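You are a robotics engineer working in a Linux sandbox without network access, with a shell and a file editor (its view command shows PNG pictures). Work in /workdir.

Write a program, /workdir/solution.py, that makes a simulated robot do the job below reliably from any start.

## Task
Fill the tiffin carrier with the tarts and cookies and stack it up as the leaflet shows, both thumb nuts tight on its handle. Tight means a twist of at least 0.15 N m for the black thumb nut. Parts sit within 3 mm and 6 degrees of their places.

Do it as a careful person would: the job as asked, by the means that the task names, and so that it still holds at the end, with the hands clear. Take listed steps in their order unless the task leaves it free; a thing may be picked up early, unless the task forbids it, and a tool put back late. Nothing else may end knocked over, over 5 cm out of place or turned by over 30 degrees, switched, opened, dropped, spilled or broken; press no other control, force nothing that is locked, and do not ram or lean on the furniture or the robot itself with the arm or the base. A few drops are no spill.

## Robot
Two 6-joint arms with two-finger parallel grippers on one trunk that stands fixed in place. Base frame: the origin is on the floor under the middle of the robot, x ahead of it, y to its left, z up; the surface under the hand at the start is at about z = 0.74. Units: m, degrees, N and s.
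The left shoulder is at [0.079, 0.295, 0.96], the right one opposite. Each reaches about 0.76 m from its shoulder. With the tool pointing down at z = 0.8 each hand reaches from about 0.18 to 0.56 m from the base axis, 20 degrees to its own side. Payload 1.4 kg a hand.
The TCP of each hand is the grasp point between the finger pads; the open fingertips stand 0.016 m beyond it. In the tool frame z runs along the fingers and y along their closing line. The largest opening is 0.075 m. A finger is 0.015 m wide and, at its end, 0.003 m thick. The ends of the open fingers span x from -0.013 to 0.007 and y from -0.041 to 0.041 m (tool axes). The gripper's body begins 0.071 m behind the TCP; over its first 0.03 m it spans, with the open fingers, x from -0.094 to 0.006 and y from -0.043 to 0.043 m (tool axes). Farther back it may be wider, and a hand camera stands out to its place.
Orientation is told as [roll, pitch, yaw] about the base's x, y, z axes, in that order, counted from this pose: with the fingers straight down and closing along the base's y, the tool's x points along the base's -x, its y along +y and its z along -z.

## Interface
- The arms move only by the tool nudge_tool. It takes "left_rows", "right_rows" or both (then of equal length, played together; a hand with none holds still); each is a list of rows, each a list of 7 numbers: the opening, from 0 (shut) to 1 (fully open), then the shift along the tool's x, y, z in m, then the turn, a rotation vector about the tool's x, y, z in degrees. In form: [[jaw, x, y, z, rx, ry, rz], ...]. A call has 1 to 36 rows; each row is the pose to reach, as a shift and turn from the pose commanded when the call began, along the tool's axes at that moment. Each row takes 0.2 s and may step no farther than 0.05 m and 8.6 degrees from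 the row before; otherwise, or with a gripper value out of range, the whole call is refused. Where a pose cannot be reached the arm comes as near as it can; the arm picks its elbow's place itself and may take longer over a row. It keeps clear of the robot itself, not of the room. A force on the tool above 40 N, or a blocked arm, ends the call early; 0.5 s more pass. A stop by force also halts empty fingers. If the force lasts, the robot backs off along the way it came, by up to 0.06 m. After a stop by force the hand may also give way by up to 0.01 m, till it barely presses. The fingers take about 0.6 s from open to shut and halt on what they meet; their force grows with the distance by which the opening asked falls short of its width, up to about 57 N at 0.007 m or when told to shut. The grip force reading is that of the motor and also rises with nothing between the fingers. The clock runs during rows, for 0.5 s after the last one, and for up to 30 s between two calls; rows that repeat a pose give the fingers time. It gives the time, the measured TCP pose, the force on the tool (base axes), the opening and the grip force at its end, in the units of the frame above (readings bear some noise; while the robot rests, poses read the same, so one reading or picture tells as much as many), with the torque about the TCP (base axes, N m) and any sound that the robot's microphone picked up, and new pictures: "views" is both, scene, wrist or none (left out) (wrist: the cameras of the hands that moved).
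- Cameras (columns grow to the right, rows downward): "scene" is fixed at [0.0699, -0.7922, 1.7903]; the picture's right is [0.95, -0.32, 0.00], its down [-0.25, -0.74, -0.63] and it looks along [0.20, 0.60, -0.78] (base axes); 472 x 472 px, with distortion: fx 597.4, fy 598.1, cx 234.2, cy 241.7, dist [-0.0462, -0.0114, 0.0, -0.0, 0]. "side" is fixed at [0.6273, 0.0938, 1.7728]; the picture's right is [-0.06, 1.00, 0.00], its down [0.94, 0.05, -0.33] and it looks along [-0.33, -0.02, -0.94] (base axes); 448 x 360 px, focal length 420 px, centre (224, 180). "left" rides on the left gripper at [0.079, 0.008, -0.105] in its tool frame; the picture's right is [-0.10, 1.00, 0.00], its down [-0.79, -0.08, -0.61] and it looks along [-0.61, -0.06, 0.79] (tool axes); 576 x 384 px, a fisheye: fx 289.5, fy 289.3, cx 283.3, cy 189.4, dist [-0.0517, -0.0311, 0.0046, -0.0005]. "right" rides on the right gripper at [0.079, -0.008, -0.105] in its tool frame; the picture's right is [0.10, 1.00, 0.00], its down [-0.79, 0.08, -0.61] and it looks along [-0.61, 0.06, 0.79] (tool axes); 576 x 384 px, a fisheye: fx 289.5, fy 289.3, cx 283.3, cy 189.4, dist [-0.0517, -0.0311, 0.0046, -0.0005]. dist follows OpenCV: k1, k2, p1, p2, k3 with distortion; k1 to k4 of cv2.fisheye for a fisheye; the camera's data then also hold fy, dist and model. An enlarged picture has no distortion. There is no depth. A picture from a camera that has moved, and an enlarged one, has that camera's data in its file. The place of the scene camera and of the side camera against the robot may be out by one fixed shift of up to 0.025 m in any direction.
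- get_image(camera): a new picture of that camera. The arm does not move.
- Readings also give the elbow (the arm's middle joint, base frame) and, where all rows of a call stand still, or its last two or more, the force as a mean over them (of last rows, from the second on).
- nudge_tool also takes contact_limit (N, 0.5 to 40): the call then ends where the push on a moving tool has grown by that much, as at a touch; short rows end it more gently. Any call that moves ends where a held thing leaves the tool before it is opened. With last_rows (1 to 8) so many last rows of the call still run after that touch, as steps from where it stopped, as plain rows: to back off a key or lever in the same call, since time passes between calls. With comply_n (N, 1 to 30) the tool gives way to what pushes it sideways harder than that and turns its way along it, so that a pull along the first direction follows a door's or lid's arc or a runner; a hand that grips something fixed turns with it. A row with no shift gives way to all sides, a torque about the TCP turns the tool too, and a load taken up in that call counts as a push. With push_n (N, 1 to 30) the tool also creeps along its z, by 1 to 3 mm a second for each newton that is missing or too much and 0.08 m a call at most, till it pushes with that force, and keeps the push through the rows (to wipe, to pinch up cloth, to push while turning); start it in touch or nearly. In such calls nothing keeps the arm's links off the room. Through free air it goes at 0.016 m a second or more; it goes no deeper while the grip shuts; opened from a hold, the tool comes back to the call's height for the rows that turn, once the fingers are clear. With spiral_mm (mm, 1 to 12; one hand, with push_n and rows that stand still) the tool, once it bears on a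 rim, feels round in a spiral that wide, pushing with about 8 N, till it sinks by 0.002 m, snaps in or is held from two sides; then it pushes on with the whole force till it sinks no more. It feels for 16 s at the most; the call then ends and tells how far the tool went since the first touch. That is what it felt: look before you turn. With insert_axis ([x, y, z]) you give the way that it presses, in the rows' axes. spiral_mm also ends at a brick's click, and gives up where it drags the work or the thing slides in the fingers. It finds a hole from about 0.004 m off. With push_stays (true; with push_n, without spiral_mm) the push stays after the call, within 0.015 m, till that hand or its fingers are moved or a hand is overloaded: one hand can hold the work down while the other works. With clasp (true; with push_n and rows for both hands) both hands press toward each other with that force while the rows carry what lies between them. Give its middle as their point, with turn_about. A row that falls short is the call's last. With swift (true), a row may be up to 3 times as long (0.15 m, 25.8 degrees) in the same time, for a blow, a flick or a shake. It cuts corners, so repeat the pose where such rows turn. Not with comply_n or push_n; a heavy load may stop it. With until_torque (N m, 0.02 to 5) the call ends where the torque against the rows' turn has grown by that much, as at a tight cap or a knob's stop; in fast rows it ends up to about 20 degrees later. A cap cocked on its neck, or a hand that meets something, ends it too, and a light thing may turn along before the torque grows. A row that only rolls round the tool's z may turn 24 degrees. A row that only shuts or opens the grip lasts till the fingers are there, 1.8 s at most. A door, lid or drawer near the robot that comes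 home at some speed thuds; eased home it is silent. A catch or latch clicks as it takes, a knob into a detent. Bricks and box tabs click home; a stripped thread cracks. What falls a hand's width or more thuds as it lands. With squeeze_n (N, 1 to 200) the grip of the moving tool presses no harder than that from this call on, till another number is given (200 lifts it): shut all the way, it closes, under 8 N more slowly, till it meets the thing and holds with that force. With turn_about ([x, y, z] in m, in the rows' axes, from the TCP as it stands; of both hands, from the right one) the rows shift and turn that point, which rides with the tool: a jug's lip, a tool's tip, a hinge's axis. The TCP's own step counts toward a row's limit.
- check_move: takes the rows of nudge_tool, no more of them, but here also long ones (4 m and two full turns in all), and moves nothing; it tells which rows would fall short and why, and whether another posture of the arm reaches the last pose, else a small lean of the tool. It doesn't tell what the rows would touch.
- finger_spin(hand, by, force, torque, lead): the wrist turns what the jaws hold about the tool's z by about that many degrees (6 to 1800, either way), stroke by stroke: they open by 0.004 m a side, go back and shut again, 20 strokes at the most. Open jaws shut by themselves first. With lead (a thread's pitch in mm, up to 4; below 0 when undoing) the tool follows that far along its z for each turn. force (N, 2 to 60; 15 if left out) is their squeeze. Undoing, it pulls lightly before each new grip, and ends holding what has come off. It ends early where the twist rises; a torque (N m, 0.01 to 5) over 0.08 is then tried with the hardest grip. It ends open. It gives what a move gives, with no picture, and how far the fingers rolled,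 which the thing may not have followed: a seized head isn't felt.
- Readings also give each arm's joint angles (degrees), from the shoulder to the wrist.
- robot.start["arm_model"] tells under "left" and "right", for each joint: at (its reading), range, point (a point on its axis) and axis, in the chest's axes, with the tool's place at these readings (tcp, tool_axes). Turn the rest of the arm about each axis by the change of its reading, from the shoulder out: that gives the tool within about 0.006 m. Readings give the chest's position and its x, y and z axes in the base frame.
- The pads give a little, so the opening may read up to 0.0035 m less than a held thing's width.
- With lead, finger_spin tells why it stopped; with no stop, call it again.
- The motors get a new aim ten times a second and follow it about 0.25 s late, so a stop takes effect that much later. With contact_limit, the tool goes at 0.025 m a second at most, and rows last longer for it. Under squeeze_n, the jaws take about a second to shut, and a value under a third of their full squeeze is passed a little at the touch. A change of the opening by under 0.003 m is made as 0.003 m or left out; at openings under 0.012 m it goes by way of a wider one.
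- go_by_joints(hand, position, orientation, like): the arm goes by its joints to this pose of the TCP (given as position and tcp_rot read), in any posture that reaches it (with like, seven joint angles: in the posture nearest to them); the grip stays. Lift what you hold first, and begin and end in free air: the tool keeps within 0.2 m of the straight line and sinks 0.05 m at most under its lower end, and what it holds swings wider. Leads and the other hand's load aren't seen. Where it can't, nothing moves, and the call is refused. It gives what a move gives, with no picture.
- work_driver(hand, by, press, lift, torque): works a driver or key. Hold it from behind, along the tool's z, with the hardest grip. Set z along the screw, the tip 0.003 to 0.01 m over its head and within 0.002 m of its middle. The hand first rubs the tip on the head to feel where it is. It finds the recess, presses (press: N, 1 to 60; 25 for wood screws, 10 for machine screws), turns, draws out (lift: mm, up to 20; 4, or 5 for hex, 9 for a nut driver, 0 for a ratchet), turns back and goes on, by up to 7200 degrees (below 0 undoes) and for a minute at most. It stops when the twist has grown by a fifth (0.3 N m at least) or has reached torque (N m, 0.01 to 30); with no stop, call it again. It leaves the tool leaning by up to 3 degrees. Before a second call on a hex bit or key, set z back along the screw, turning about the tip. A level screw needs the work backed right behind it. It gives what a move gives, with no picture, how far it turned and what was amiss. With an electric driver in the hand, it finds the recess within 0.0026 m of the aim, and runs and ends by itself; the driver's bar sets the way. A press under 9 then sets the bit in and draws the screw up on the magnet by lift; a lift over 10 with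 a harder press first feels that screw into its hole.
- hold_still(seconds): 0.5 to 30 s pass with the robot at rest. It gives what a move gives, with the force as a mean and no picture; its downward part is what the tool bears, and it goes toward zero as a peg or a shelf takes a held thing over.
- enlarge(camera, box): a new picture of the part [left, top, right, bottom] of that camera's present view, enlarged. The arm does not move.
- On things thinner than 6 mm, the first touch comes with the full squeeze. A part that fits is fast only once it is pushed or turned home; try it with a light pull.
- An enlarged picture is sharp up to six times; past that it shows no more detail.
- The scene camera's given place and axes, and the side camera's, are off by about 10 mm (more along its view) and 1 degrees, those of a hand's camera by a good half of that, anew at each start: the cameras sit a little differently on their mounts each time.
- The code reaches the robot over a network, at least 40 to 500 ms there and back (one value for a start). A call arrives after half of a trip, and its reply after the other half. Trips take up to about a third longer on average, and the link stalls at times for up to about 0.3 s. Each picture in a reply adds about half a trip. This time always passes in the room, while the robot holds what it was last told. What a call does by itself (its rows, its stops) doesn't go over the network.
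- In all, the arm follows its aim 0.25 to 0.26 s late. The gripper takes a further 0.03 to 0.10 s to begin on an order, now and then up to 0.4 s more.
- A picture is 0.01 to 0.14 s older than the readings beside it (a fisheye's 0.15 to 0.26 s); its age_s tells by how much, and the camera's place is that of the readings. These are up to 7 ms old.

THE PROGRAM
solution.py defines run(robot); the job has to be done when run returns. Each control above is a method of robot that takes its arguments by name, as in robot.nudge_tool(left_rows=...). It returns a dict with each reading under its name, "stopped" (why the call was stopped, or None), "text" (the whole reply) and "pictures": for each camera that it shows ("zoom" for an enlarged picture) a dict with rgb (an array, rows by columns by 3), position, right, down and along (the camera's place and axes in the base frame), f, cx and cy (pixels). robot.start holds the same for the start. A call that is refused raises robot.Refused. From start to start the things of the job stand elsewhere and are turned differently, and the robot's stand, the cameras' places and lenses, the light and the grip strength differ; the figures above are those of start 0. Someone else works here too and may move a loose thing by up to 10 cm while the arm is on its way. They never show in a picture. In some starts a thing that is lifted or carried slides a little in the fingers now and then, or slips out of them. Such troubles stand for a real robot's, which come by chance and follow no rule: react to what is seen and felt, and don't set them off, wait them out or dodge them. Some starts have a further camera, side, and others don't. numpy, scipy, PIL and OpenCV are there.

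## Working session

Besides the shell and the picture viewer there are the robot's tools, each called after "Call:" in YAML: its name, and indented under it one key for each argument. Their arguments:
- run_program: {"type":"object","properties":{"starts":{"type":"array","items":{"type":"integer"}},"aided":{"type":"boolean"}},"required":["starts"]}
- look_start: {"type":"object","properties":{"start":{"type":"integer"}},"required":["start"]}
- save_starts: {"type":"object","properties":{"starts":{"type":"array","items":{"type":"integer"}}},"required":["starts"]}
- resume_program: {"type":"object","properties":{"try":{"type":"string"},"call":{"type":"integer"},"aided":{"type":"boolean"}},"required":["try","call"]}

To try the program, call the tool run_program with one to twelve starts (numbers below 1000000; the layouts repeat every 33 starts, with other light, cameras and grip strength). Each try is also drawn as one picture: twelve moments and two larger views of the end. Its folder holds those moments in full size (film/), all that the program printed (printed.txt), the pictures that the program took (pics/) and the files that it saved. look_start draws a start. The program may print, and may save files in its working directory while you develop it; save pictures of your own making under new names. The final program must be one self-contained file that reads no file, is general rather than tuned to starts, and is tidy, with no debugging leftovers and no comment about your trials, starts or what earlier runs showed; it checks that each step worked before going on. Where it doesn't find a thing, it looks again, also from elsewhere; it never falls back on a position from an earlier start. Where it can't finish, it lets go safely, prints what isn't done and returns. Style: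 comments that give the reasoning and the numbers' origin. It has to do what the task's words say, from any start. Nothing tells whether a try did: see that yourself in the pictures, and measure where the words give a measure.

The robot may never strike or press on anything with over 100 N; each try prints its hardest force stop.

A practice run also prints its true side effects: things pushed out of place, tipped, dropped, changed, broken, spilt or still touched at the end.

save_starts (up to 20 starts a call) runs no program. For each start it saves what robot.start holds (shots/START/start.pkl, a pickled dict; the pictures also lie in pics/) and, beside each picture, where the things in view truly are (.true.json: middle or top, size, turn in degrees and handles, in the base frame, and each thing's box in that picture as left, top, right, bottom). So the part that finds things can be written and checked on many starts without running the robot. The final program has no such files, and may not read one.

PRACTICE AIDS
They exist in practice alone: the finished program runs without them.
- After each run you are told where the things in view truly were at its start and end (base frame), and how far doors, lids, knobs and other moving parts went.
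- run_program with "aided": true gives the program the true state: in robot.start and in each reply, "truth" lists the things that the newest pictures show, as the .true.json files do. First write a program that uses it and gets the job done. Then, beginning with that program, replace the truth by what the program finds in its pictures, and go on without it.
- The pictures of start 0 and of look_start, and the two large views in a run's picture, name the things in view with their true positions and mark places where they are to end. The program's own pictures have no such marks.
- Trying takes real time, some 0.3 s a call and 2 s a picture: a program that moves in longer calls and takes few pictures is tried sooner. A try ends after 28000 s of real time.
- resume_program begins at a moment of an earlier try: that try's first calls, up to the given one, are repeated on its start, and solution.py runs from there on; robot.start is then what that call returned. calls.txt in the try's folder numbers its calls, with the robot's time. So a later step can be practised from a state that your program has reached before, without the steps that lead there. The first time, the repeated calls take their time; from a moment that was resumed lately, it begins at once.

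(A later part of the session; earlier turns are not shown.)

```bash
cd /workdir && cat src/g_room.py src/h_plan.py src/i_hand.py
```

```text
# ---------------------------------------------------------------------------------------------
# What stands where, and the ways through it.
# ---------------------------------------------------------------------------------------------
# The robot's own body, as check_move keeps clear of it: a beam that ends at x = 0.165 and z = 0.85, and a
# column under each shoulder.
BODY = np.concatenate([np.c_[centres, np.full(len(centres), radius)] for centres, radius in (
    (grid([0.155], span(0.55, 0.012), np.arange(0.75, 0.845, 0.015)), 0.01),
    (grid(np.arange(0.03, 0.15, 0.02), span(0.56, 0.02), [0.835]), 0.015),
    (grid([0.06], [-0.3, 0.3], np.arange(0.85, 1.06, 0.03)), 0.055))])
# Where the left hand looks from (point, yaw, tilt); the right one mirrors it. Together they show each
# place within reach at least twice, over the height of the finished carrier, from postures of all kinds.
LOOKOUTS = (((0.24, 0.28, 0.96), 0, 0), ((0.25, 0.07, 0.96), -10, 0), ((0.40, 0.10, 0.96), 30, 5), ((0.48, 0.08, 1.0), -40, 25),
            ((0.40, 0.35, 0.96), -60, 0), ((0.48, 0.28, 1.02), 0, 20), ((0.48, 0.36, 0.96), 55, 15))
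REST = (0.2, 0.47, 0.97), 50, 0
LARGE = (*TIERS, "lid", "handle")
KINDS = {name: "tier" if name in TIERS else name for name in LARGE}
# Where each part's underside comes to lie, above the base's.
LEVELS = {name: z * MM for name, z in zip((*LARGE, "nut"), (8, 38, 68, 97.6, 105.3, 111.1))}
SURE = 0.2  # a small part's doubt stays under this unless it lies oddly


class Room:
    def __init__(self, robot):
        self.arms = [Arm(robot, side) for side in ("left", "right")]
        self.carrier = None  # the base with all that is stacked on it
        self.stacked = []  # the names of those parts
        self.filling = []  # the poses, in the carrier's frame, of the pastries in the open tier
        self.loose = []
        self.mirages = []  # places where a small part seemed to be, and a close look showed none
        self.clutter, self.board, self.bare = np.zeros((0, 4)), None, None

    def other(self, arm):
        return self.arms[1 - self.arms.index(arm)]

    def things(self, but=None):
        filling = [Thing("filling", "pastry", self.carrier.T @ T) for T in self.filling]
        return [t for t in (self.carrier, *self.loose, *filling) if t and t is not but]

    def balls(self, but=None):
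        return np.concatenate([BODY, self.clutter] + [t.balls() for t in self.things(but)])

    def neighbours(self, thing):
        """The things that may hide a piece of this one."""
        return [t for t in self.things(thing) if norm(t.middle - thing.middle) < t.shape.radius + thing.shape.radius + 0.06]

    def in_carrier(self, thing):
        return thing is not self.carrier and norm((thing.middle - pos(self.carrier.T))[:2]) < 50 * MM

    def floor_under(self, thing):
        if self.in_carrier(thing) and self.stacked and self.stacked[-1] in TIERS:
            return self.carrier.T[2, 3] + LEVELS[self.stacked[-1]] + TIER_FLOOR
        return TABLE + BOARD_HEIGHT * self.board[cell_of(thing.middle)]

    @staticmethod
    def own_pose(arm, point, yaw, tilt):
        side = 1 if arm.side == "left" else -1
        return tool(np.multiply(point, [1, side, 1]), yaw * side, tilt)

    def route(self, arm, goal, opening):
        """Go to goal: straight up, across by the joints at the least height that is clear, and straight down."""
        start, load, balls = arm.T, arm.load, self.balls(arm.load)
        hands = {Gripper.at(arm.width), Gripper.at(arm.width if load else opening)}

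        def clear(T):
            if any(hand.lowest(T) < TABLE + 0.02 or hand.clearance(T, near_balls(balls, pos(T))) < 0.012 for hand in hands):
                return False
            if not load:
                return True
            there = load.at(T @ arm.held)
            under, own = balls[norm(balls[:, :2] - there.middle[:2]) < load.shape.radius + 0.015], there.balls()
            return (under[:, 2] + under[:, 3]).max(initial=TABLE) + 0.012 < (own[:, 2] - own[:, 3]).min()

        for height in np.arange(min(start[2, 3], goal[2, 3]), 1.1, 0.015):
            up, down = ([arm.within_reach(raised(T, h)) for h in np.arange(0, max(height - T[2, 3], 0) + 0.01, 0.015)]
                        for T in (start, goal))
            a, b = arm.angles_for(up[-1]), arm.angles_for(down[-1])
            across = [arm.pose_at(angles) for angles in np.linspace(a, b, 2 + int(abs(b - a).max() / 2.5))]
            if all(map(clear, across)):
                break
        else:
            raise Failed("there is no clear way for the %s hand" % arm.side)
        up, arrived = up[1:], True
        if up and opening > arm.opening + 0.008:  # spread the fingers only up there
            up, arrived = [], arm.follow(up, rest=0)
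        arm.opening = opening
        if not (arrived and arm.follow(up + across[1:] + down[-2:0:-1] + [goal], rest=0, shake=True)):
            raise Failed("the %s hand was stopped on its way: %s" % (arm.side, arm.reply["stopped"]))

    def go(self, arm, goal, opening=None):
        """Go to goal with the other hand out of the way, and have the fingers at this opening there."""
        self.park(self.other(arm))
        d, opening = gap(arm.T, goal), opening or arm.opening
        if norm(d[:3]) < 0.012 and norm(d[3:]) < 10:
            arm.opening = opening
            arm.follow([goal], rest=0, shake=True)
        else:
            self.route(arm, goal, opening)

    def park(self, arm):
        rest = self.own_pose(arm, *REST)
        if norm(pos(rest) - pos(arm.T)) > 0.03:
            self.route(arm, rest, arm.opening)

    def tour(self, sway):
        """A picture from each lookout; sway shifts them all, for another look."""
        pictures = []
        for arm in self.arms:
            for point, yaw, tilt in LOOKOUTS:
                self.go(arm, arm.within_reach(self.own_pose(arm, np.add(point, [0, 0.04 * sway, 0]), yaw + 20 * sway, tilt)), OPEN)
                pictures.append((arm, arm.picture()))
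        return pictures

    def first_survey(self):
        """Calibrate the cameras and the arms, and find everything."""
        pictures = []
        for sway in (0, 1, -1):
            pictures += self.tour(sway)
            for arm in self.arms:
                arm.find_mount([picture for owner, picture in pictures if owner is arm])
                arm.set_errors(np.zeros(9))
            views = [arm.view_of(picture, OPEN) for arm, picture in pictures]
            align_views(self.arms, views)
            found = find_things(views, ("base", *LARGE))
            if sum(not t.small for t in found) == 6:
                break
        sure = [t for t in found if t.doubt < SURE]
        if not any(t.name == "base" for t in sure):
            raise Failed("the carrier's base is not to be seen")
        adjust(self.arms, views, sure)
        self.carrier = next(t for t in found if t.name == "base")
        self.clutter, self.board, self.bare = find_clutter(views, sure)
        self.take_stock([t for t in found if t is not self.carrier])

    def survey(self, sway):
        """Find again all that stands on the table."""
        views = [arm.view_of(picture, OPEN) for arm, picture in self.tour(sway)]
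        top = LEVELS[(*LARGE, "nut")[min(len(self.stacked), 3)]]
        for carrier in find_again(self.carrier, top, views):
            self.carrier.T = min(carrier.T @ SYMMETRIES["base"], key=lambda T: norm(gap(T, self.carrier.T)[3:]))
        self.take_stock(find_things(views, [name for name in LARGE if name not in self.stacked], [self.carrier]))

    def take_stock(self, found):
        self.loose = found
        for thing in found:
            if thing.small:
                thing.T = flat([*pos(thing.T)[:2], self.floor_under(thing)])
                thing.doubt += any(norm(thing.middle[:2] - xy) < 0.01 for xy in self.mirages)


# ---------------------------------------------------------------------------------------------
# Choosing the arm, the grasp and, where one move will not do, a place on the table in between.
# ---------------------------------------------------------------------------------------------
HOVER, CLOSE = 45 * MM, 14 * MM  # the heights over a grasp from which the part is looked at
MIDDLE = np.array([0.41, 0.0])  # here both hands reach well from many sides
# A small part let go at up to 24 degrees falls upright. One that stood on its head is laid on its side first.
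LEANS = {0: 0, 12: 0.7, 24: 3, 82: 25, 88: 26, 94: 28, 100: 34}
# The places of the pastries: in the middle of each of a tier's four compartments, 31.5 mm from its axis.
COMPARTMENTS = [shift(a * 22.3 * MM, b * 22.3 * MM, TIER_FLOOR) for a in SIDES for b in SIDES]


class Move:
    """An arm takes a part that stands at the pose start and sets it at end."""

    def __init__(self, cost=np.inf, arm=None, grasp=None, start=None, end=None):
        self.cost, self.arm, self.grasp, self.start, self.end = cost, arm, grasp, start, end


class Planner(Room):
    def opening_for(self, thing, grasp):
        return grasp.parting if thing.small and self.in_carrier(thing) else grasp.opening

    def takes(self, thing, T):
        """All the ways to take the thing at pose T, the cheapest first."""
        middle, starts, moves = thing.at(T).middle, T @ SYMMETRIES[thing.kind], []
        balls = self.balls(thing)
        balls = near_balls(balls, pos(T)) if thing.small else balls
        for arm in self.arms:
            for grasp in GRASPS[thing.kind]:
                opening = self.opening_for(thing.at(T), grasp)
                cost, i = best_pose(arm, starts @ grasp.T, opening, balls, HOVER, grasp.cost, middle if thing.small else None)
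                if i is not None:
                    moves.append(Move(cost, arm, grasp, starts[i]))
        return sorted(moves, key=lambda move: move.cost)

    def best_move(self, thing, takes, ends, rise, extra=0.0):
        """The cheapest move to one of the poses ends, to which the thing comes down from rise above."""
        balls, best = near_balls(self.balls(thing), pos(ends[0]), 0.33), Move()
        for take in takes:
            if take.cost >= best.cost:
                break
            cost, i = best_pose(take.arm, ends @ take.grasp.T, take.grasp.parting, balls, rise, extra)
            if take.cost + cost < best.cost:
                best = Move(take.cost + cost, take.arm, take.grasp, take.start, ends[i])
        return best

    def free_places(self, thing, yaws, count):
        """Rows of cost and pose for places on the bare table with room for the thing, the nearest to the middle first."""
        free = self.bare & ~footprint([t for t in self.things(thing) if not self.in_carrier(t)], 0)
        room = cv2.distanceTransform(free.astype(np.uint8), cv2.DIST_L2, 5) * CELL
        spots, rows = GROUND[::4, ::4][room[::4, ::4] > 0.03], []
        for yaw, cost in yaws.items():
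            balls = moved_balls(turn(z=yaw), thing.shape.balls[::3])
            spare = (room[cell_of(spots[:, None] + balls[:, :2])] - balls[:, 3]).min(1)
            costs = cost + (norm(spots - MIDDLE) / 0.08) ** 2 + (np.maximum(0.035 - spare, 0) / 0.015) ** 2
            rows += [(c, flat([*xy, TABLE], yaw)) for c, xy in zip(costs[spare > 0.012], spots[spare > 0.012])]
        chosen = []
        for cost, T in sorted(rows, key=lambda row: row[0]):
            if len(chosen) < count and all(norm(gap(T, other) * [25, 25, 0, 0, 0, 0.04]) > 1 for _, other in chosen):
                chosen.append((cost, T))
        return chosen

    def move_aside(self, thing, takes, ends=None, rise=0.0):
        """The best move to the table, costed with the move from there to one of the poses ends, if these are given."""
        poses, extra, best = SYMMETRIES[thing.kind], 0.0, Move()
        if thing.small:
            leaning = [resting(thing.at(turn(y=s * a) @ shift(*-thing.shape.middle)), 0).T for a in LEANS for s in SIDES]
            poses, extra = np.concatenate([ROUND @ T for T in leaning]), np.repeat(list(LEANS.values()), 2 * len(ROUND))
        yaws = dict.fromkeys([0] if thing.small else range(0, 180, 30), 0.0)
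        for cost, place in self.free_places(thing, yaws, 8):
            move = self.best_move(thing, takes, place @ poses, HOVER, extra)
            if move.cost < best.cost:
                move.cost += 0.1 * cost
                if ends is not None:
                    move.cost += self.best_move(thing, self.takes(thing, place), ends, rise).cost
                best = min(best, move, key=lambda m: m.cost)
        return best

    def viewpoints(self, point):
        """Arms and poses from which to look steeply down on a point: the best, then others from other sides."""
        # The point is to lie midway between the fingertips and the picture's far edge, 18 degrees off the fingers' way.
        sight = turn(y=-18)[:3, 2]
        poses = np.concatenate([shift(*point) @ ROUND @ tool([0, 0, 0], 0, tilt) @ shift(*-(CAMERA + distance * sight))
                                for distance in (0.17, 0.21, 0.25) for tilt in (-10, *TILTS)])
        balls, eyes = near_balls(self.balls(), point, 0.4), poses[:, :3, :3] @ CAMERA + poses[:, :3, 3] - point
        extra = 8 * (1 - unit(eyes)[:, 2]) + 10 * norm(eyes)
        while True:
            (_, i), arm = min(((best_pose(arm, poses, OPEN, balls, 0.0, extra, point), arm) for arm in self.arms), key=lambda o: o[0][0])
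            if i is None:
                return
            yield arm, poses[i]
            extra[poses[:, :3, 1] @ poses[i, :3, 1] > 0.7] = np.inf


# ---------------------------------------------------------------------------------------------
# Picking up and setting down, each step checked by eye.
# ---------------------------------------------------------------------------------------------
SEEN = 0.35  # true fits have edges under 0.5 to 0.9 of their outline, false ones under less than 0.3


def refit(thing, view, spread, steps, others=()):
    """Fit the thing to the view (spread in mm and degrees); it stays as it was if the view doesn't bear it out."""
    T, support = fit(thing, [view], np.multiply(spread, [MM, MM, MM, 1, 1, 1]), others, steps)
    if support > SEEN:
        thing.T = T
    return support > SEEN


def squashed(arm):
    """The pastry in the hand: it is as narrow as the opening along the closing line, and else keeps its shape."""
    pastry, way = arm.load, arm.held[1, :3]
    squash = np.eye(4)
    squash[:3, :3] -= max(1 - arm.width / arm.grasp.width, 0) * np.outer(way, way)
    return Thing(pastry.name, pastry.kind, pastry.T, Shape(Placed(pastry.shape.solids[0], squash)))


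class Handler(Planner):
    def refit_standing(self, thing, view, others=None):
        """Refit a part that stands where it was last seen; from another posture it seems up to 8 mm off, in height too."""
        others = others or self.neighbours(thing)
        if not thing.small:
            thing.T = levelled(thing.T) if lean(thing.T) < 4 else thing.T
            return refit(thing, view, [5, 5, 4, 0.7, 0.7, 3], steps_around(view, thing.middle, 9 * MM, 9 * MM, MM, 4.5), others)
        steps = steps_around(view, thing.middle, 12 * MM, 6 * MM, MM)
        if lean(thing.T) > 9:
            return refit(thing, view, [4, 4, 4, 3, 3, 3], steps, others)
        thing.T = levelled(thing.T)
        if self.in_carrier(thing):  # there the carrier, in the same picture, tells the floor's height
            thing.T[2, 3] = self.floor_under(thing)
            return refit(thing, view, [5, 5, 0.3, 0.5, 0.5, 0.5], grid(span(9 * MM, MM), span(9 * MM, MM), [0], [0], [0], [0]), others)
        return refit(thing, view, [4, 4, 4, 1, 1, 1], steps, others)

    def look_at_carrier(self, arm, thing):
        """A view of a thing with the carrier's parts at about its height; the carrier is refitted to it."""
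        points = self.carrier.balls()[:, :3]
        below = np.maximum(thing.middle[2] - points[:, 2], points[:, 2] - thing.middle[2] + 0.01)
        view = arm.look(np.r_[thing.corners(8 * MM), points[below < max(below.min() + 0.02, 0.045)]])
        if not self.refit_standing(self.carrier, view):
            raise Lost("the carrier is not at its place")
        return view

    def look_at_part(self, arm, thing):
        """Refit a standing part to a new picture, and tell whether it is there."""
        inside = thing.small and self.in_carrier(thing)
        return self.refit_standing(thing, self.look_at_carrier(arm, thing) if inside else arm.look(thing.corners(10 * MM)))

    def inspect(self, arm, thing):
        """Find out what a small part is and how it lies, if need be from further sides; forget it if there is none."""
        found, viewpoints = [], self.viewpoints(thing.middle)
        while arm:
            view = arm.look(thing.corners(14 * MM))
            found.append(examine(thing, view, self.neighbours(thing)))
            seen, score, lead = max(found, key=lambda f: f[1] + min(f[2], 0.15))
            if score > 0.5 and lead > 0.08 or len(found) == (3 if score > 0.25 else 2):
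                break
            last = arm.T[:3, 1]
            arm, pose = next((found for found in viewpoints if found[1][:3, 1] @ last < 0.8), (None, None))
            if arm:
                self.go(arm, pose, OPEN)
        if score > 0.3:
            thing.name, thing.T, thing.examined, thing.doubt = seen.name, seen.T, True, 0.0
            return
        self.loose.remove(thing)
        self.mirages.append(thing.middle[:2])
        if thing.doubt < SURE:
            raise Lost("the %s is not at its place" % thing.name)

    def pick(self, thing, move):
        """Take the thing up. Gives False, with nothing touched, if a look calls for a new plan."""
        arm, grasp = move.arm, move.grasp
        thing.T = move.start
        self.go(arm, raised(thing.T @ grasp.T, HOVER), self.opening_for(thing, grasp))
        if not thing.examined:
            self.inspect(arm, thing)
            return False
        for height in (CLOSE, 0.0):
            if not self.look_at_part(arm, thing):
                arm.follow([raised(arm.T, HOVER - CLOSE)])
                if not thing.small:
                    raise Lost("the %s is not at its place" % thing.name)
                thing.examined = False
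                return False
            goal = raised(thing.T @ grasp.T, height)
            if not arm.follow([goal], pace=0.01, rest=0, shake=True):
                raise Failed("the hand met something over the %s" % thing.name)
            arm.settle(goal, within=2.5 * MM if height else 1.4 * MM)
        if thing.small:
            self.look_at_part(arm, thing)  # its size tells best how far off it is, and a grip spoils that
        arm.grip(0, rows=4, squeeze_n=SQUEEZE.get(thing.kind, 200))
        # The pads give by up to 3.5 mm and a pastry by as much again.
        if not -(9 if thing.kind == "pastry" else 4) * MM < arm.width - grasp.width < 3 * MM:
            arm.grip(grasp.opening)
            raise Failed("the fingers did not close on the %s" % thing.name)
        if thing.kind == "pastry":
            # Left to squeeze, the fingers close 3 mm more whenever it shifts in them. So small a change they leave out.
            arm.opening = arm.width + 0.7 * MM
        arm.load, arm.held, arm.grasp, low = thing, inv(arm.T) @ thing.T, grasp, arm.T
        arm.follow([raised(low, HOVER)], pace=0.012)
        if not self.refit_load(arm, arm.look(thing.corners(8 * MM))):
            arm.follow([low], pace=0.01)
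            self.let_go(arm)
            raise Lost("the %s did not come up with the hand" % thing.name)
        return True

    def refit_load(self, arm, view, reach=6 * MM):
        """Find the part in the hand, where it may have slid."""
        thing = arm.load
        seen = squashed(arm) if thing.kind == "pastry" else thing.at(thing.T)
        spin = {"pastry": 6, "nut": 0.5}.get(thing.kind, 3)
        steps = steps_around(view, thing.middle, reach, 6 * MM, MM, 0 if thing.small else 3)
        if not refit(seen, view, [3, 3, 3, spin, spin, spin], steps, self.neighbours(thing)):
            return False
        if thing.small:  # its tilt is seen too roughly to steer by, and so is a pastry's distance
            way = unit(seen.middle - view.eye)
            middle = view.eye + way * norm(thing.middle - view.eye) if thing.kind == "pastry" else seen.middle
            seen.T = shift(*(middle - thing.middle)) @ thing.T
        thing.T, arm.held = seen.T, inv(arm.T) @ seen.T
        return True

    def let_go(self, arm):
        """Open the fingers no wider than it takes, and rise."""
        arm.load = None
        for more in (0, 3 * MM, 6 * MM):
            arm.grip(arm.grasp.parting + more)
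            if arm.width > arm.grasp.parting - 1.5 * MM:
                break
        arm.follow([raised(arm.T, HOVER)], pace=0.01, rest=0, shake=True)

    def put_down(self, arm, place):
        """Set the part in the hand on the table, having seen that the place is still bare."""
        thing = arm.load
        self.go(arm, raised(place, HOVER) @ inv(arm.held))
        view = arm.look(np.r_[thing.corners(8 * MM), thing.at(place).corners(15 * MM)])
        self.refit_load(arm, view)
        points = ground(0)[footprint([thing.at(place)], 6 * MM)]
        for other in self.things():
            points = points[~other.shape.hides(apply(inv(other.T), points), apply(inv(other.T), view.eye))]
        points = points[view.shows(points)]
        # A part that has come there would colour over 200 square mm.
        if len(points) and (norm(tint_at(view, points)[:, :2]) > 0.2).sum() * CELL ** 2 > 200 * MM ** 2:
            self.bare = self.bare & ~footprint([thing.at(place)], 0)
            raise Lost("something lies where the %s was to go" % thing.name)
        # The hand's height is known to some 5 mm here. A small part had better fall by that than be pressed by it.
        arm.follow([raised(place, 3 * MM * thing.small) @ inv(arm.held)], pace=0.008, rest=2)
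        self.let_go(arm)
        thing.T, thing.examined = place, not thing.small

    def choose(self, name):
        """The part of this name to be taken next, or else the small part most likely to have been misnamed."""
        named = [t for t in self.loose if t.name == name]
        if named:
            return min(named, key=lambda t: (not self.in_carrier(t), not t.examined, t.doubt))
        doubtful = [t for t in self.loose if not t.examined and t.doubt > SURE / 2 and name not in LARGE]
        if not doubtful:
            raise Lost("no %s is to be seen" % name)
        return max(doubtful, key=lambda t: t.doubt)

    def fetch(self, name, places, rise):
        """Take up a part of this name so that it can go to one of these places in the carrier; gives the arm and the place."""
        for _ in range(14):
            thing = self.choose(name)
            if self.in_carrier(thing):
                places = sorted(places, key=lambda place: norm(pos(self.carrier.T @ place) - pos(thing.T)))[:1]
            takes = self.takes(thing, thing.T)
            ends = np.concatenate([self.carrier.T @ place @ SYMMETRIES[thing.kind] for place in places])
            move = direct = self.best_move(thing, takes, ends, rise)
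            if not thing.examined and takes:
                move = direct if direct.arm else takes[0]
            elif direct.cost > 12 + 20 * self.in_carrier(thing):  # two easy moves and the trouble of the second cost about that much
                aside = self.move_aside(thing, takes, ends, rise)
                move = aside if aside.cost + 4 < direct.cost else direct
            if not move.arm:
                if thing.doubt < SURE:
                    raise Failed("no hand can bring the %s to its place" % name)
                self.loose.remove(thing)
                continue
            carrier = self.carrier.T
            if self.pick(thing, move):
                if move is direct:
                    return move.arm, inv(carrier) @ move.end
                self.put_down(move.arm, move.end)
        raise Failed("the %s could not be taken" % name)
```

```bash
cd /workdir && cat src/j_job.py src/k_nuts.py src/l_run.py
```

```text
# ---------------------------------------------------------------------------------------------
# The job.
# ---------------------------------------------------------------------------------------------
HOLES = {"tier": 21 * MM, "lid": 0.0, "handle": 0.0, "nut": 0.0}  # how high up on a part its holes begin
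IN_PLACE = 2.1 * MM  # the task's 3 mm, less the error of a fit


def stack_on(shape, kind, T):
    return Shape(*shape.solids, *[Placed(solid, T) for solid in SHAPES[kind].solids])


class Stacker(Handler):
    def __init__(self, robot):
        super().__init__(robot)
        self.filled = 0  # how many tiers have been seen to be rightly filled
        self.rounds = 0  # how often the open tier has been found wanting

    def look_at_work(self, arm):
        """Find the part in the hand and the carrier in one picture, so that the arm's errors cancel between them."""
        if not self.refit_load(arm, self.look_at_carrier(arm, arm.load)):
            raise Failed("the %s is not to be seen in the hand" % arm.load.name)

    def aim(self, arm, place, height=0.0):
        """The tool pose that brings the part in the hand height over its place in the carrier."""
        return self.carrier.T @ raised(place, height) @ inv(arm.held)

    def misses(self, thing, place):
        """By how much each of the part's holes is off its rod's tip, in the carrier's frame."""
        holes = np.array([[ROD_X * s, 0, HOLES[thing.kind]] for s in ((0,) if thing.small else SIDES)])
        return apply(inv(self.carrier.T) @ thing.T, holes) - np.c_[apply(place, holes)[:, :2], np.full(len(holes), ROD_TOP)]

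    def thread(self, arm, place):
        """Get the part's holes over the tips of the rods."""
        thing = arm.load
        tips = ROD_TOP - HOLES[thing.kind] - place[2, 3]
        self.go(arm, self.aim(arm, place, tips + 8 * MM))
        self.look_at_work(arm)
        for attempt in range(8):
            for _ in range(3):
                arm.settle(self.aim(arm, place, tips + 3 * MM), within=0.6 * MM, tries=2)
                self.look_at_work(arm)
                if norm(self.misses(thing, place)[:, :2]).max() < 0.9 * MM:
                    break
            # Press 7 mm past the tips: friction swallows 2, and the rest would take 6 N. A circling that dies away finds a hole just missed.
            radius = 3 * MM if thing.small else min(attempt, 2) * MM
            start, d = arm.T, gap(thing.T, self.carrier.T @ raised(place, tips - 7 * MM))[:3]
            circles = radius * np.r_[0, 0, 0.6, np.linspace(1, 0.15, 16 if radius else 2), 0]
            arm.play_poses(start, [shift(*d * min(1, (k + 1) / 3)) @ shift(r * math.cos(1.1 * k), r * math.sin(1.1 * k)) @ start
                                   for k, r in enumerate(circles)])
            self.look_at_work(arm)
            if self.misses(thing, place)[:, 2].max() < -2.2 * MM:
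                return
        raise Failed("the %s would not go onto the rods" % thing.name)

    def stack(self, name):
        """Put a tier, the lid or the handle on."""
        arm, place = self.fetch(name, [shift(z=LEVELS[name])], ROD_TOP - HOLES[KINDS[name]] - LEVELS[name] + 0.01)
        thing = arm.load
        self.thread(arm, place)
        for _ in range(4):
            arm.follow([self.aim(arm, place, 2 * MM)], pace=0.006, contact_limit=12)
            self.look_at_work(arm)
            if (inv(self.carrier.T) @ thing.T)[2, 3] < LEVELS[name] + 5 * MM:
                break
        arm.follow([self.aim(arm, place, -1.5 * MM)], pace=0.004)
        self.let_go(arm)
        self.loose.remove(thing)
        self.check_stacked(arm, name)

    def check_stacked(self, arm, name):
        """See that this part lies in its place on the carrier, and count it as part of the carrier."""
        place = shift(z=LEVELS[name])
        thing = Thing(name, KINDS[name], self.carrier.T @ place)
        view = arm.look(np.r_[thing.corners(10 * MM), thing.at(self.carrier.T).corners()])
        whole = Thing("base", "base", self.carrier.T, stack_on(self.carrier.shape, thing.kind, place))
        refit(whole, view, [4, 4, 4, 0.7, 0.7, 2], steps_around(view, whole.middle, 5 * MM, 6 * MM, MM, 1.5))
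        self.carrier.T, thing.T = whole.T, whole.T @ place
        refit(self.carrier, view, [1, 1, 2, 0.3, 0.3, 0.5], None, [thing])
        seen = refit(thing, view, [1, 1, 4, 2, 2, 1], grid([0], [0], span(12 * MM, MM), [0], [0], [0]), [self.carrier])
        d = gap(self.carrier.T @ place, thing.T)
        if not seen or norm(d[:3]) > 3 * MM or norm(d[3:]) > 3:
            raise Failed("the %s does not sit in its place" % thing.name)
        self.stacked.append(name)
        self.carrier.shape, self.filling = whole.shape, []

    def compartments(self):
        return [raised(T, LEVELS[self.stacked[-1]]) for T in COMPARTMENTS]

    def put_in(self, name):
        """Put one pastry into the open tier."""
        free = [T for T in self.compartments() if all(norm(pos(T) - pos(other)) > 0.015 for other in self.filling)]
        arm, place = self.fetch(name, free, 0.04)
        thing = arm.load
        self.go(arm, self.aim(arm, place, 32 * MM))
        self.look_at_work(arm)
        arm.settle(self.aim(arm, place, 32 * MM), within=1.5 * MM)
        arm.follow([self.aim(arm, place, 4 * MM)], pace=0.008, rest=0, shake=True)
        for _ in range(3):
            self.look_at_work(arm)
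            miss = norm(gap(thing.T, self.carrier.T @ place)[:2])
            arm.follow([self.aim(arm, place, 0.5 * MM)], pace=0.004, rest=0, shake=True)
            arm.settle(self.aim(arm, place, 0.5 * MM), within=0.7 * MM, tries=2)
            if miss < 1.5 * MM:
                break
        self.let_go(arm)
        thing.T = self.carrier.T @ place
        if not self.look_at_part(arm, thing):
            raise Lost("the %s is not to be seen in the tier" % name)
        self.filling.append(inv(self.carrier.T) @ thing.T)
        self.loose.remove(thing)

    def review(self):
        """Look into the open tier from above. A pastry that is off its place counts as loose again."""
        places, found, name = self.compartments(), {}, PASTRIES[len(self.stacked) - 1]
        self.loose = [t for t in self.loose if not self.in_carrier(t)]
        tier = Thing("tier", "tier", raised(self.carrier.T, LEVELS[self.stacked[-1]]))
        for _, (arm, pose) in zip(range(3), self.viewpoints(tier.middle)):
            self.go(arm, pose, OPEN)
            view = self.look_at_carrier(arm, tier)
            for k, place in enumerate(places):
                seen, score, _ = examine(Thing(name, "pastry", self.carrier.T @ place), view, [self.carrier])
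                if score > max(0.3, found.get(k, (0,))[0]) and self.refit_standing(seen, view, [self.carrier]):
                    found[k] = score, inv(self.carrier.T) @ seen.T
            if sum(score > 0.45 for score, _ in found.values()) >= max(len(self.filling), 1):
                break
        # Each round of setting straight may disturb another pastry, so the bar comes down toward the task's own.
        allowed, self.filling = min(IN_PLACE + 0.25 * MM * self.rounds, 2.8 * MM), []
        for k, (_, T) in found.items():
            if lean(T) < 6 and norm(pos(T) - pos(places[k])) < allowed:
                self.filling.append(T)
            else:
                self.loose.append(Thing(name, "pastry", self.carrier.T @ T))
                self.loose[-1].examined = True
        self.filled = len(self.stacked) - (len(self.filling) < 4)

    def fill(self, name):
        """A piece of work on the open tier: the next pastry, or the check of all four."""
        if len(self.filling) < 4:
            return self.put_in(name)
        self.review()
        self.rounds = self.rounds + 1 if len(self.filling) < 4 else 0
        if self.rounds > 6:
            raise Failed("the %s pastries do not all sit in their places" % name)
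# ---------------------------------------------------------------------------------------------
# The nuts. Each hand turns the nut on its own side, in strokes about the rod with the fingers
# tilted, so that the hand passes over the handle and stays in its own half.
# ---------------------------------------------------------------------------------------------
NUT_OPENING = 32 * MM
NUT_SEAT = shift(ROD_X, 0, LEVELS["nut"])
STROKE_STEP = 7.5
# The twist read at a tight nut, beyond that at a free one: the task's 0.15 N m with room for the joints' friction.
TIGHT = 0.26


def stroke_table():
    """For each tilt, the tool's poses round a nut, clockwise, and which of them clear the handle and the other hand."""
    shape = stack_on(stack_on(SHAPES["base"], "lid", shift(z=LEVELS["lid"])), "handle", shift(z=LEVELS["handle"]))
    balls, hand, table = shape.balls[norm(shape.balls[:, :2] - [ROD_X, 0]) > 13 * MM], Gripper.at(NUT_OPENING), {}
    for tilt in (35, 42, 50, 60):
        poses = np.array([Grasp((0, 0, 12), yaw, tilt, 6.5, 0, 0).T for yaw in np.arange(360, 0, -STROKE_STEP)])
        table[tilt] = poses, np.array([hand.clearance(T, balls) > 3 * MM and apply(T, hand.corners)[:, 0].min() > 6 * MM
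                                       for T in NUT_SEAT @ poses])
    return table


STROKES = stroke_table()


def own_end(arm, T):
    """The carrier's pose T, turned by half if need be, so that this arm's rod is on its x axis."""
    return T if (T[1, 0] > 0) == (arm.side == "left") else T @ turn(z=180)


def best_stroke(arm, T):
    """The tool's poses, in the nut's frame, along the best stroke on a carrier at T; and its length in degrees."""
    best = 0, []
    for tilt, (poses, clear) in STROKES.items():
        world = own_end(arm, T) @ NUT_SEAT @ poses
        run = []
        for pose, ok in zip(poses, clear & (np.minimum(arm.margin(world), arm.margin(raised(world, 0.025))) > 5)):
            run = run + [pose] if ok else []
            # Past 100 degrees a stroke gains little, and a steep hand sees and feels better than a flat one.
            worth = min(STROKE_STEP * (len(run) - 1), 100) * (1 - tilt / 100)
            if worth > best[0]:
                best = worth, run
    return best[1]


class Fastener(Stacker):
    def __init__(self, robot):
        super().__init__(robot)
        self.nuts = {}  # for each arm, the height of its nut on the rod
        self.seated = self.tight = False

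    def stroke_length(self, T):
        return STROKE_STEP * (min(len(best_stroke(arm, T)) for arm in self.arms) - 1)

    def seat_base(self):
        """A hand can't turn a nut that lies far off behind the handle, so such a base is first set nearer and crosswise."""
        base = self.carrier
        present = self.stroke_length(base.T)
        if present >= 60 and base.T[0, 3] < 0.55:
            self.seated = True
            return
        takes, best = self.takes(base, base.T), Move()
        for cost, place in self.free_places(base, {90 + d: (d / 15) ** 2 for d in span(30, 5)}, 12):
            if self.stroke_length(place) >= min(present + 15, 60):
                best = min(best, self.best_move(base, takes, place @ SYMMETRIES["base"], HOVER, cost), key=lambda m: m.cost)
        if best.arm:
            self.pick(base, best)
            self.put_down(best.arm, best.end)
            if not self.look_at_part(best.arm, base):
                raise Lost("the base is not where it was set down")
        self.seated = True

    def nut_of(self, arm):
        return Thing("nut", "nut", own_end(arm, self.carrier.T) @ shift(ROD_X, 0, self.nuts[arm]))

    def things(self, but=None):
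        return super().things(but) + [self.nut_of(arm) for arm in self.nuts]

    def start_nut(self):
        """Slip a nut over a free rod, down to where the thread begins."""
        seats = {arm: inv(self.carrier.T) @ own_end(arm, self.carrier.T) @ NUT_SEAT for arm in self.arms if arm not in self.nuts}
        arm, place = self.fetch("nut", list(seats.values()), 0.025)
        owner, thing = min(seats, key=lambda a: norm(pos(seats[a]) - pos(place))), arm.load
        self.thread(arm, place)
        # It slides on by 8 mm.
        arm.play_poses(arm.T, [raised(arm.T, -d) for d in np.arange(1, 5) * MM])
        self.let_go(arm)
        self.loose.remove(thing)
        self.nuts[owner] = ROD_TOP - 8 * MM
        if not self.look_at_nut(arm, owner) or self.nuts[owner] > ROD_TOP - 3 * MM:
            del self.nuts[owner]
            raise Lost("the nut did not stay on its rod")

    def look_at_nut(self, arm, owner):
        """Measure how high the owner's nut is on its rod, and tell whether it is there at all."""
        view = self.look_at_carrier(arm, self.nut_of(owner))
        nut = self.nut_of(owner)
        seen = refit(nut, view, [0.4, 0.4, 3, 0.3, 0.3, 0.3], grid([0], [0], span(8 * MM, 0.5 * MM), [0], [0], [0]), [self.carrier])
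        self.nuts[owner] = (inv(self.carrier.T) @ nut.T)[2, 3]
        return seen

    def stroke_poses(self, arm, most):
        """The middle part, most degrees long at the most, of the best stroke on this arm's nut."""
        run = best_stroke(arm, self.carrier.T)
        if len(run) < 3:
            raise Failed("the %s hand cannot turn its nut" % arm.side)
        count = min(len(run), 1 + round(most / STROKE_STEP))
        return [self.nut_of(arm).T @ T for T in run[(len(run) - count) // 2:][:count]]

    def straddle(self, arm, most):
        """Set the open fingers about the arm's nut at the beginning of a stroke, and give the stroke."""
        first = self.stroke_poses(arm, most)[0]
        d = gap(arm.T, first)
        if norm(d[:3]) > 8 * MM or norm(d[3:]) > 12:
            self.route(arm, raised(first, 25 * MM), NUT_OPENING)
            self.look_at_nut(arm, arm)
            arm.follow([self.stroke_poses(arm, most)[0]], pace=0.008, rest=0, shake=True)
        if not self.look_at_nut(arm, arm):
            raise Failed("the nut is not to be seen on its rod")
        poses = self.stroke_poses(arm, most)
        arm.follow([poses[0]], pace=0.008, rest=0, shake=True)
        arm.settle(poses[0], within=0.8 * MM, tries=2)
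        return poses

    @staticmethod
    def twist(arm):
        return arm.reply[arm.side + "_ft_torque"][2]

    def run_down(self, arm):
        """Spin the nut down to 1 mm over its seat. Were it seated alone, it would tip the lid up at the other rod."""
        self.park(self.other(arm))
        free, heights = [], []
        for _ in range(40):
            poses = self.straddle(arm, 100)
            left = self.nuts[arm] - LEVELS["nut"] - MM
            heights.append(left)
            if left < 0.15 * MM:
                break
            if len(heights) > 5 and heights[-6] - left < 0.5 * MM:
                raise Failed("the nut does not go down its thread")
            # The thread's pitch is 1 mm. A squeeze of 12 N slips at 0.1 N m, before the carrier would turn along.
            for _ in range(min(4, math.ceil(left / MM * 360 / (STROKE_STEP * (len(poses) - 1))))):
                arm.opening = 0
                arm.play_poses(poses[0], poses + poses[-1:] * 2, squeeze_n=12)
                free.append(self.twist(arm))
                arm.opening = NUT_OPENING
                arm.play_poses(poses[-1], poses[::-1])
                if free[-1] > np.median(free) + 0.07:
                    return
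        arm.free_twist = np.median(free) if free else 0.05

    def tighten(self):
        """Turn the nuts in turn, with the other hand holding the carrier by its nut, till both are tight."""
        strokes, tight = {arm: self.straddle(arm, 55) for arm in self.arms}, 0
        for arm in self.arms:
            arm.grip(0, squeeze_n=45)
        for arm in self.arms * 14:
            poses, twists = strokes[arm], []
            for k in range(1, len(poses)):
                arm.play_poses(poses[k - 1], [poses[k]] * 3)
                twists.append(self.twist(arm) - 0.05)
                if twists[-1] > TIGHT:
                    break
            tight = tight + 1 if twists[-1] > TIGHT else 0
            arm.opening = NUT_OPENING
            arm.play_poses(poses[k], poses[k::-1])
            if tight == 3:
                break
            strokes[arm] = self.straddle(arm, 55)
            arm.grip(0)
        for arm in self.arms:
            arm.grip(NUT_OPENING)
        for arm in self.arms:
            arm.follow([raised(arm.T, 25 * MM)], pace=0.01)
        if tight < 3:
            raise Failed("the nuts did not come tight")

    def fasten(self):
        for arm in self.arms:
            self.run_down(arm)
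        self.tighten()
        self.tight = True


# ---------------------------------------------------------------------------------------------
# The whole job, and getting over setbacks.
# ---------------------------------------------------------------------------------------------
SETBACKS = 7  # a step is given up after so many


class Job(Fastener):
    def open_steps(self):
        """The leaflet's steps that are still to do, each in words and as a piece of work toward it."""
        steps = [(self.carrier, "finding the parts", self.first_survey), (self.seated, "setting the base ready", self.seat_base)]
        for k, name in enumerate(LARGE):
            steps.append((name in self.stacked, "the %s" % (name + " tier" if name in TIERS else name), partial(self.stack, name)))
            if name in TIERS:
                steps.append((self.filled > k, "the four %s pastries" % PASTRIES[k], partial(self.fill, PASTRIES[k])))
        steps += [(len(self.nuts) == 2, "putting on the nuts", self.start_nut), (self.tight, "tightening the nuts", self.fasten)]
        return [(words, work) for done, words, work in steps if not done]

    def still_held(self, arm):
        """Whether the part is between the fingers yet, if not as it was taken."""
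        arm.play([np.eye(4)] * 3)
        seen = self.refit_load(arm, arm.look(arm.load.corners(15 * MM)), reach=12 * MM)
        if arm.opening == 0:
            return arm.width > max(arm.grasp.width - 4 * MM, 1.2 * MM)
        return seen or arm.reply[arm.side + "_grip_force"] > 1.5

    def empty_hands(self):
        for arm in self.arms:
            if arm.load and not self.still_held(arm):
                fallen, arm.load = arm.load, None
                fallen.T = flat([*pos(fallen.T)[:2], TABLE], heading(fallen.T[:3, 0]))
            if arm.opening == 0 and not arm.load:
                arm.grip(min(arm.width + 9 * MM, OPEN))
        for arm in self.arms:
            if arm.load:
                move = self.move_aside(arm.load, [Move(0.0, arm, arm.grasp)])
                if not move.arm:
                    raise Failed("there is no place to set the %s down" % arm.load.name)
                self.put_down(arm, move.end)

    def recover(self, sway):
        """Set down what is held and find out how things stand, on the table and on the carrier."""
        self.empty_hands()
        if not self.carrier:
            return
        self.survey(sway)
        for name in LARGE[len(self.stacked):][:1]:
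            # The part that is due and isn't on the table may have slid down the rods.
            if self.filled >= min(len(self.stacked), 3) and all(t.name != name for t in self.loose):
                self.check_stacked(self.go_to_see(raised(self.carrier.T, LEVELS[name] + 0.01)), name)
        if self.stacked and self.stacked[-1] in TIERS:
            self.review()
        if "handle" in self.stacked:
            for owner in self.arms:
                self.nuts.setdefault(owner, ROD_TOP - 8 * MM)
                if not self.look_at_nut(self.go_to_see(self.nut_of(owner).T), owner):
                    del self.nuts[owner]

    def go_to_see(self, T):
        for arm, pose in self.viewpoints(pos(T)):
            self.go(arm, pose, OPEN)
            return arm
        raise Failed("no hand can get a view of the carrier")

    def do(self, troubles):
        """Work through the steps; troubles are the errors that count as a setback."""
        setbacks, sound = {}, True
        while self.open_steps():
            words, work = self.open_steps()[0]
            try:
                if sound:
                    work()
                else:
                    self.recover(sway=setbacks.get(words, 1) % 3 - 1)
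                sound = True
            except troubles as trouble:
                print("Setback with %s: %s." % (words, trouble))
                setbacks[words], sound = setbacks.get(words, 0) + 1, False
                if setbacks[words] > SETBACKS:
                    return

    def withdraw(self, troubles):
        for action in [self.empty_hands] * 3 + [partial(self.park, arm) for arm in self.arms]:
            try:
                action()
            except troubles as trouble:
                print("Setback in withdrawing: %s." % trouble)


def run(robot):
    job, troubles = Job(robot), (Failed, robot.Refused)
    job.do(troubles)
    job.withdraw(troubles)
    undone = [words for words, _ in job.open_steps()]
    print("Not done: %s." % ", ".join(undone) if undone else "The carrier is filled and stacked, and both nuts are tight.")
```

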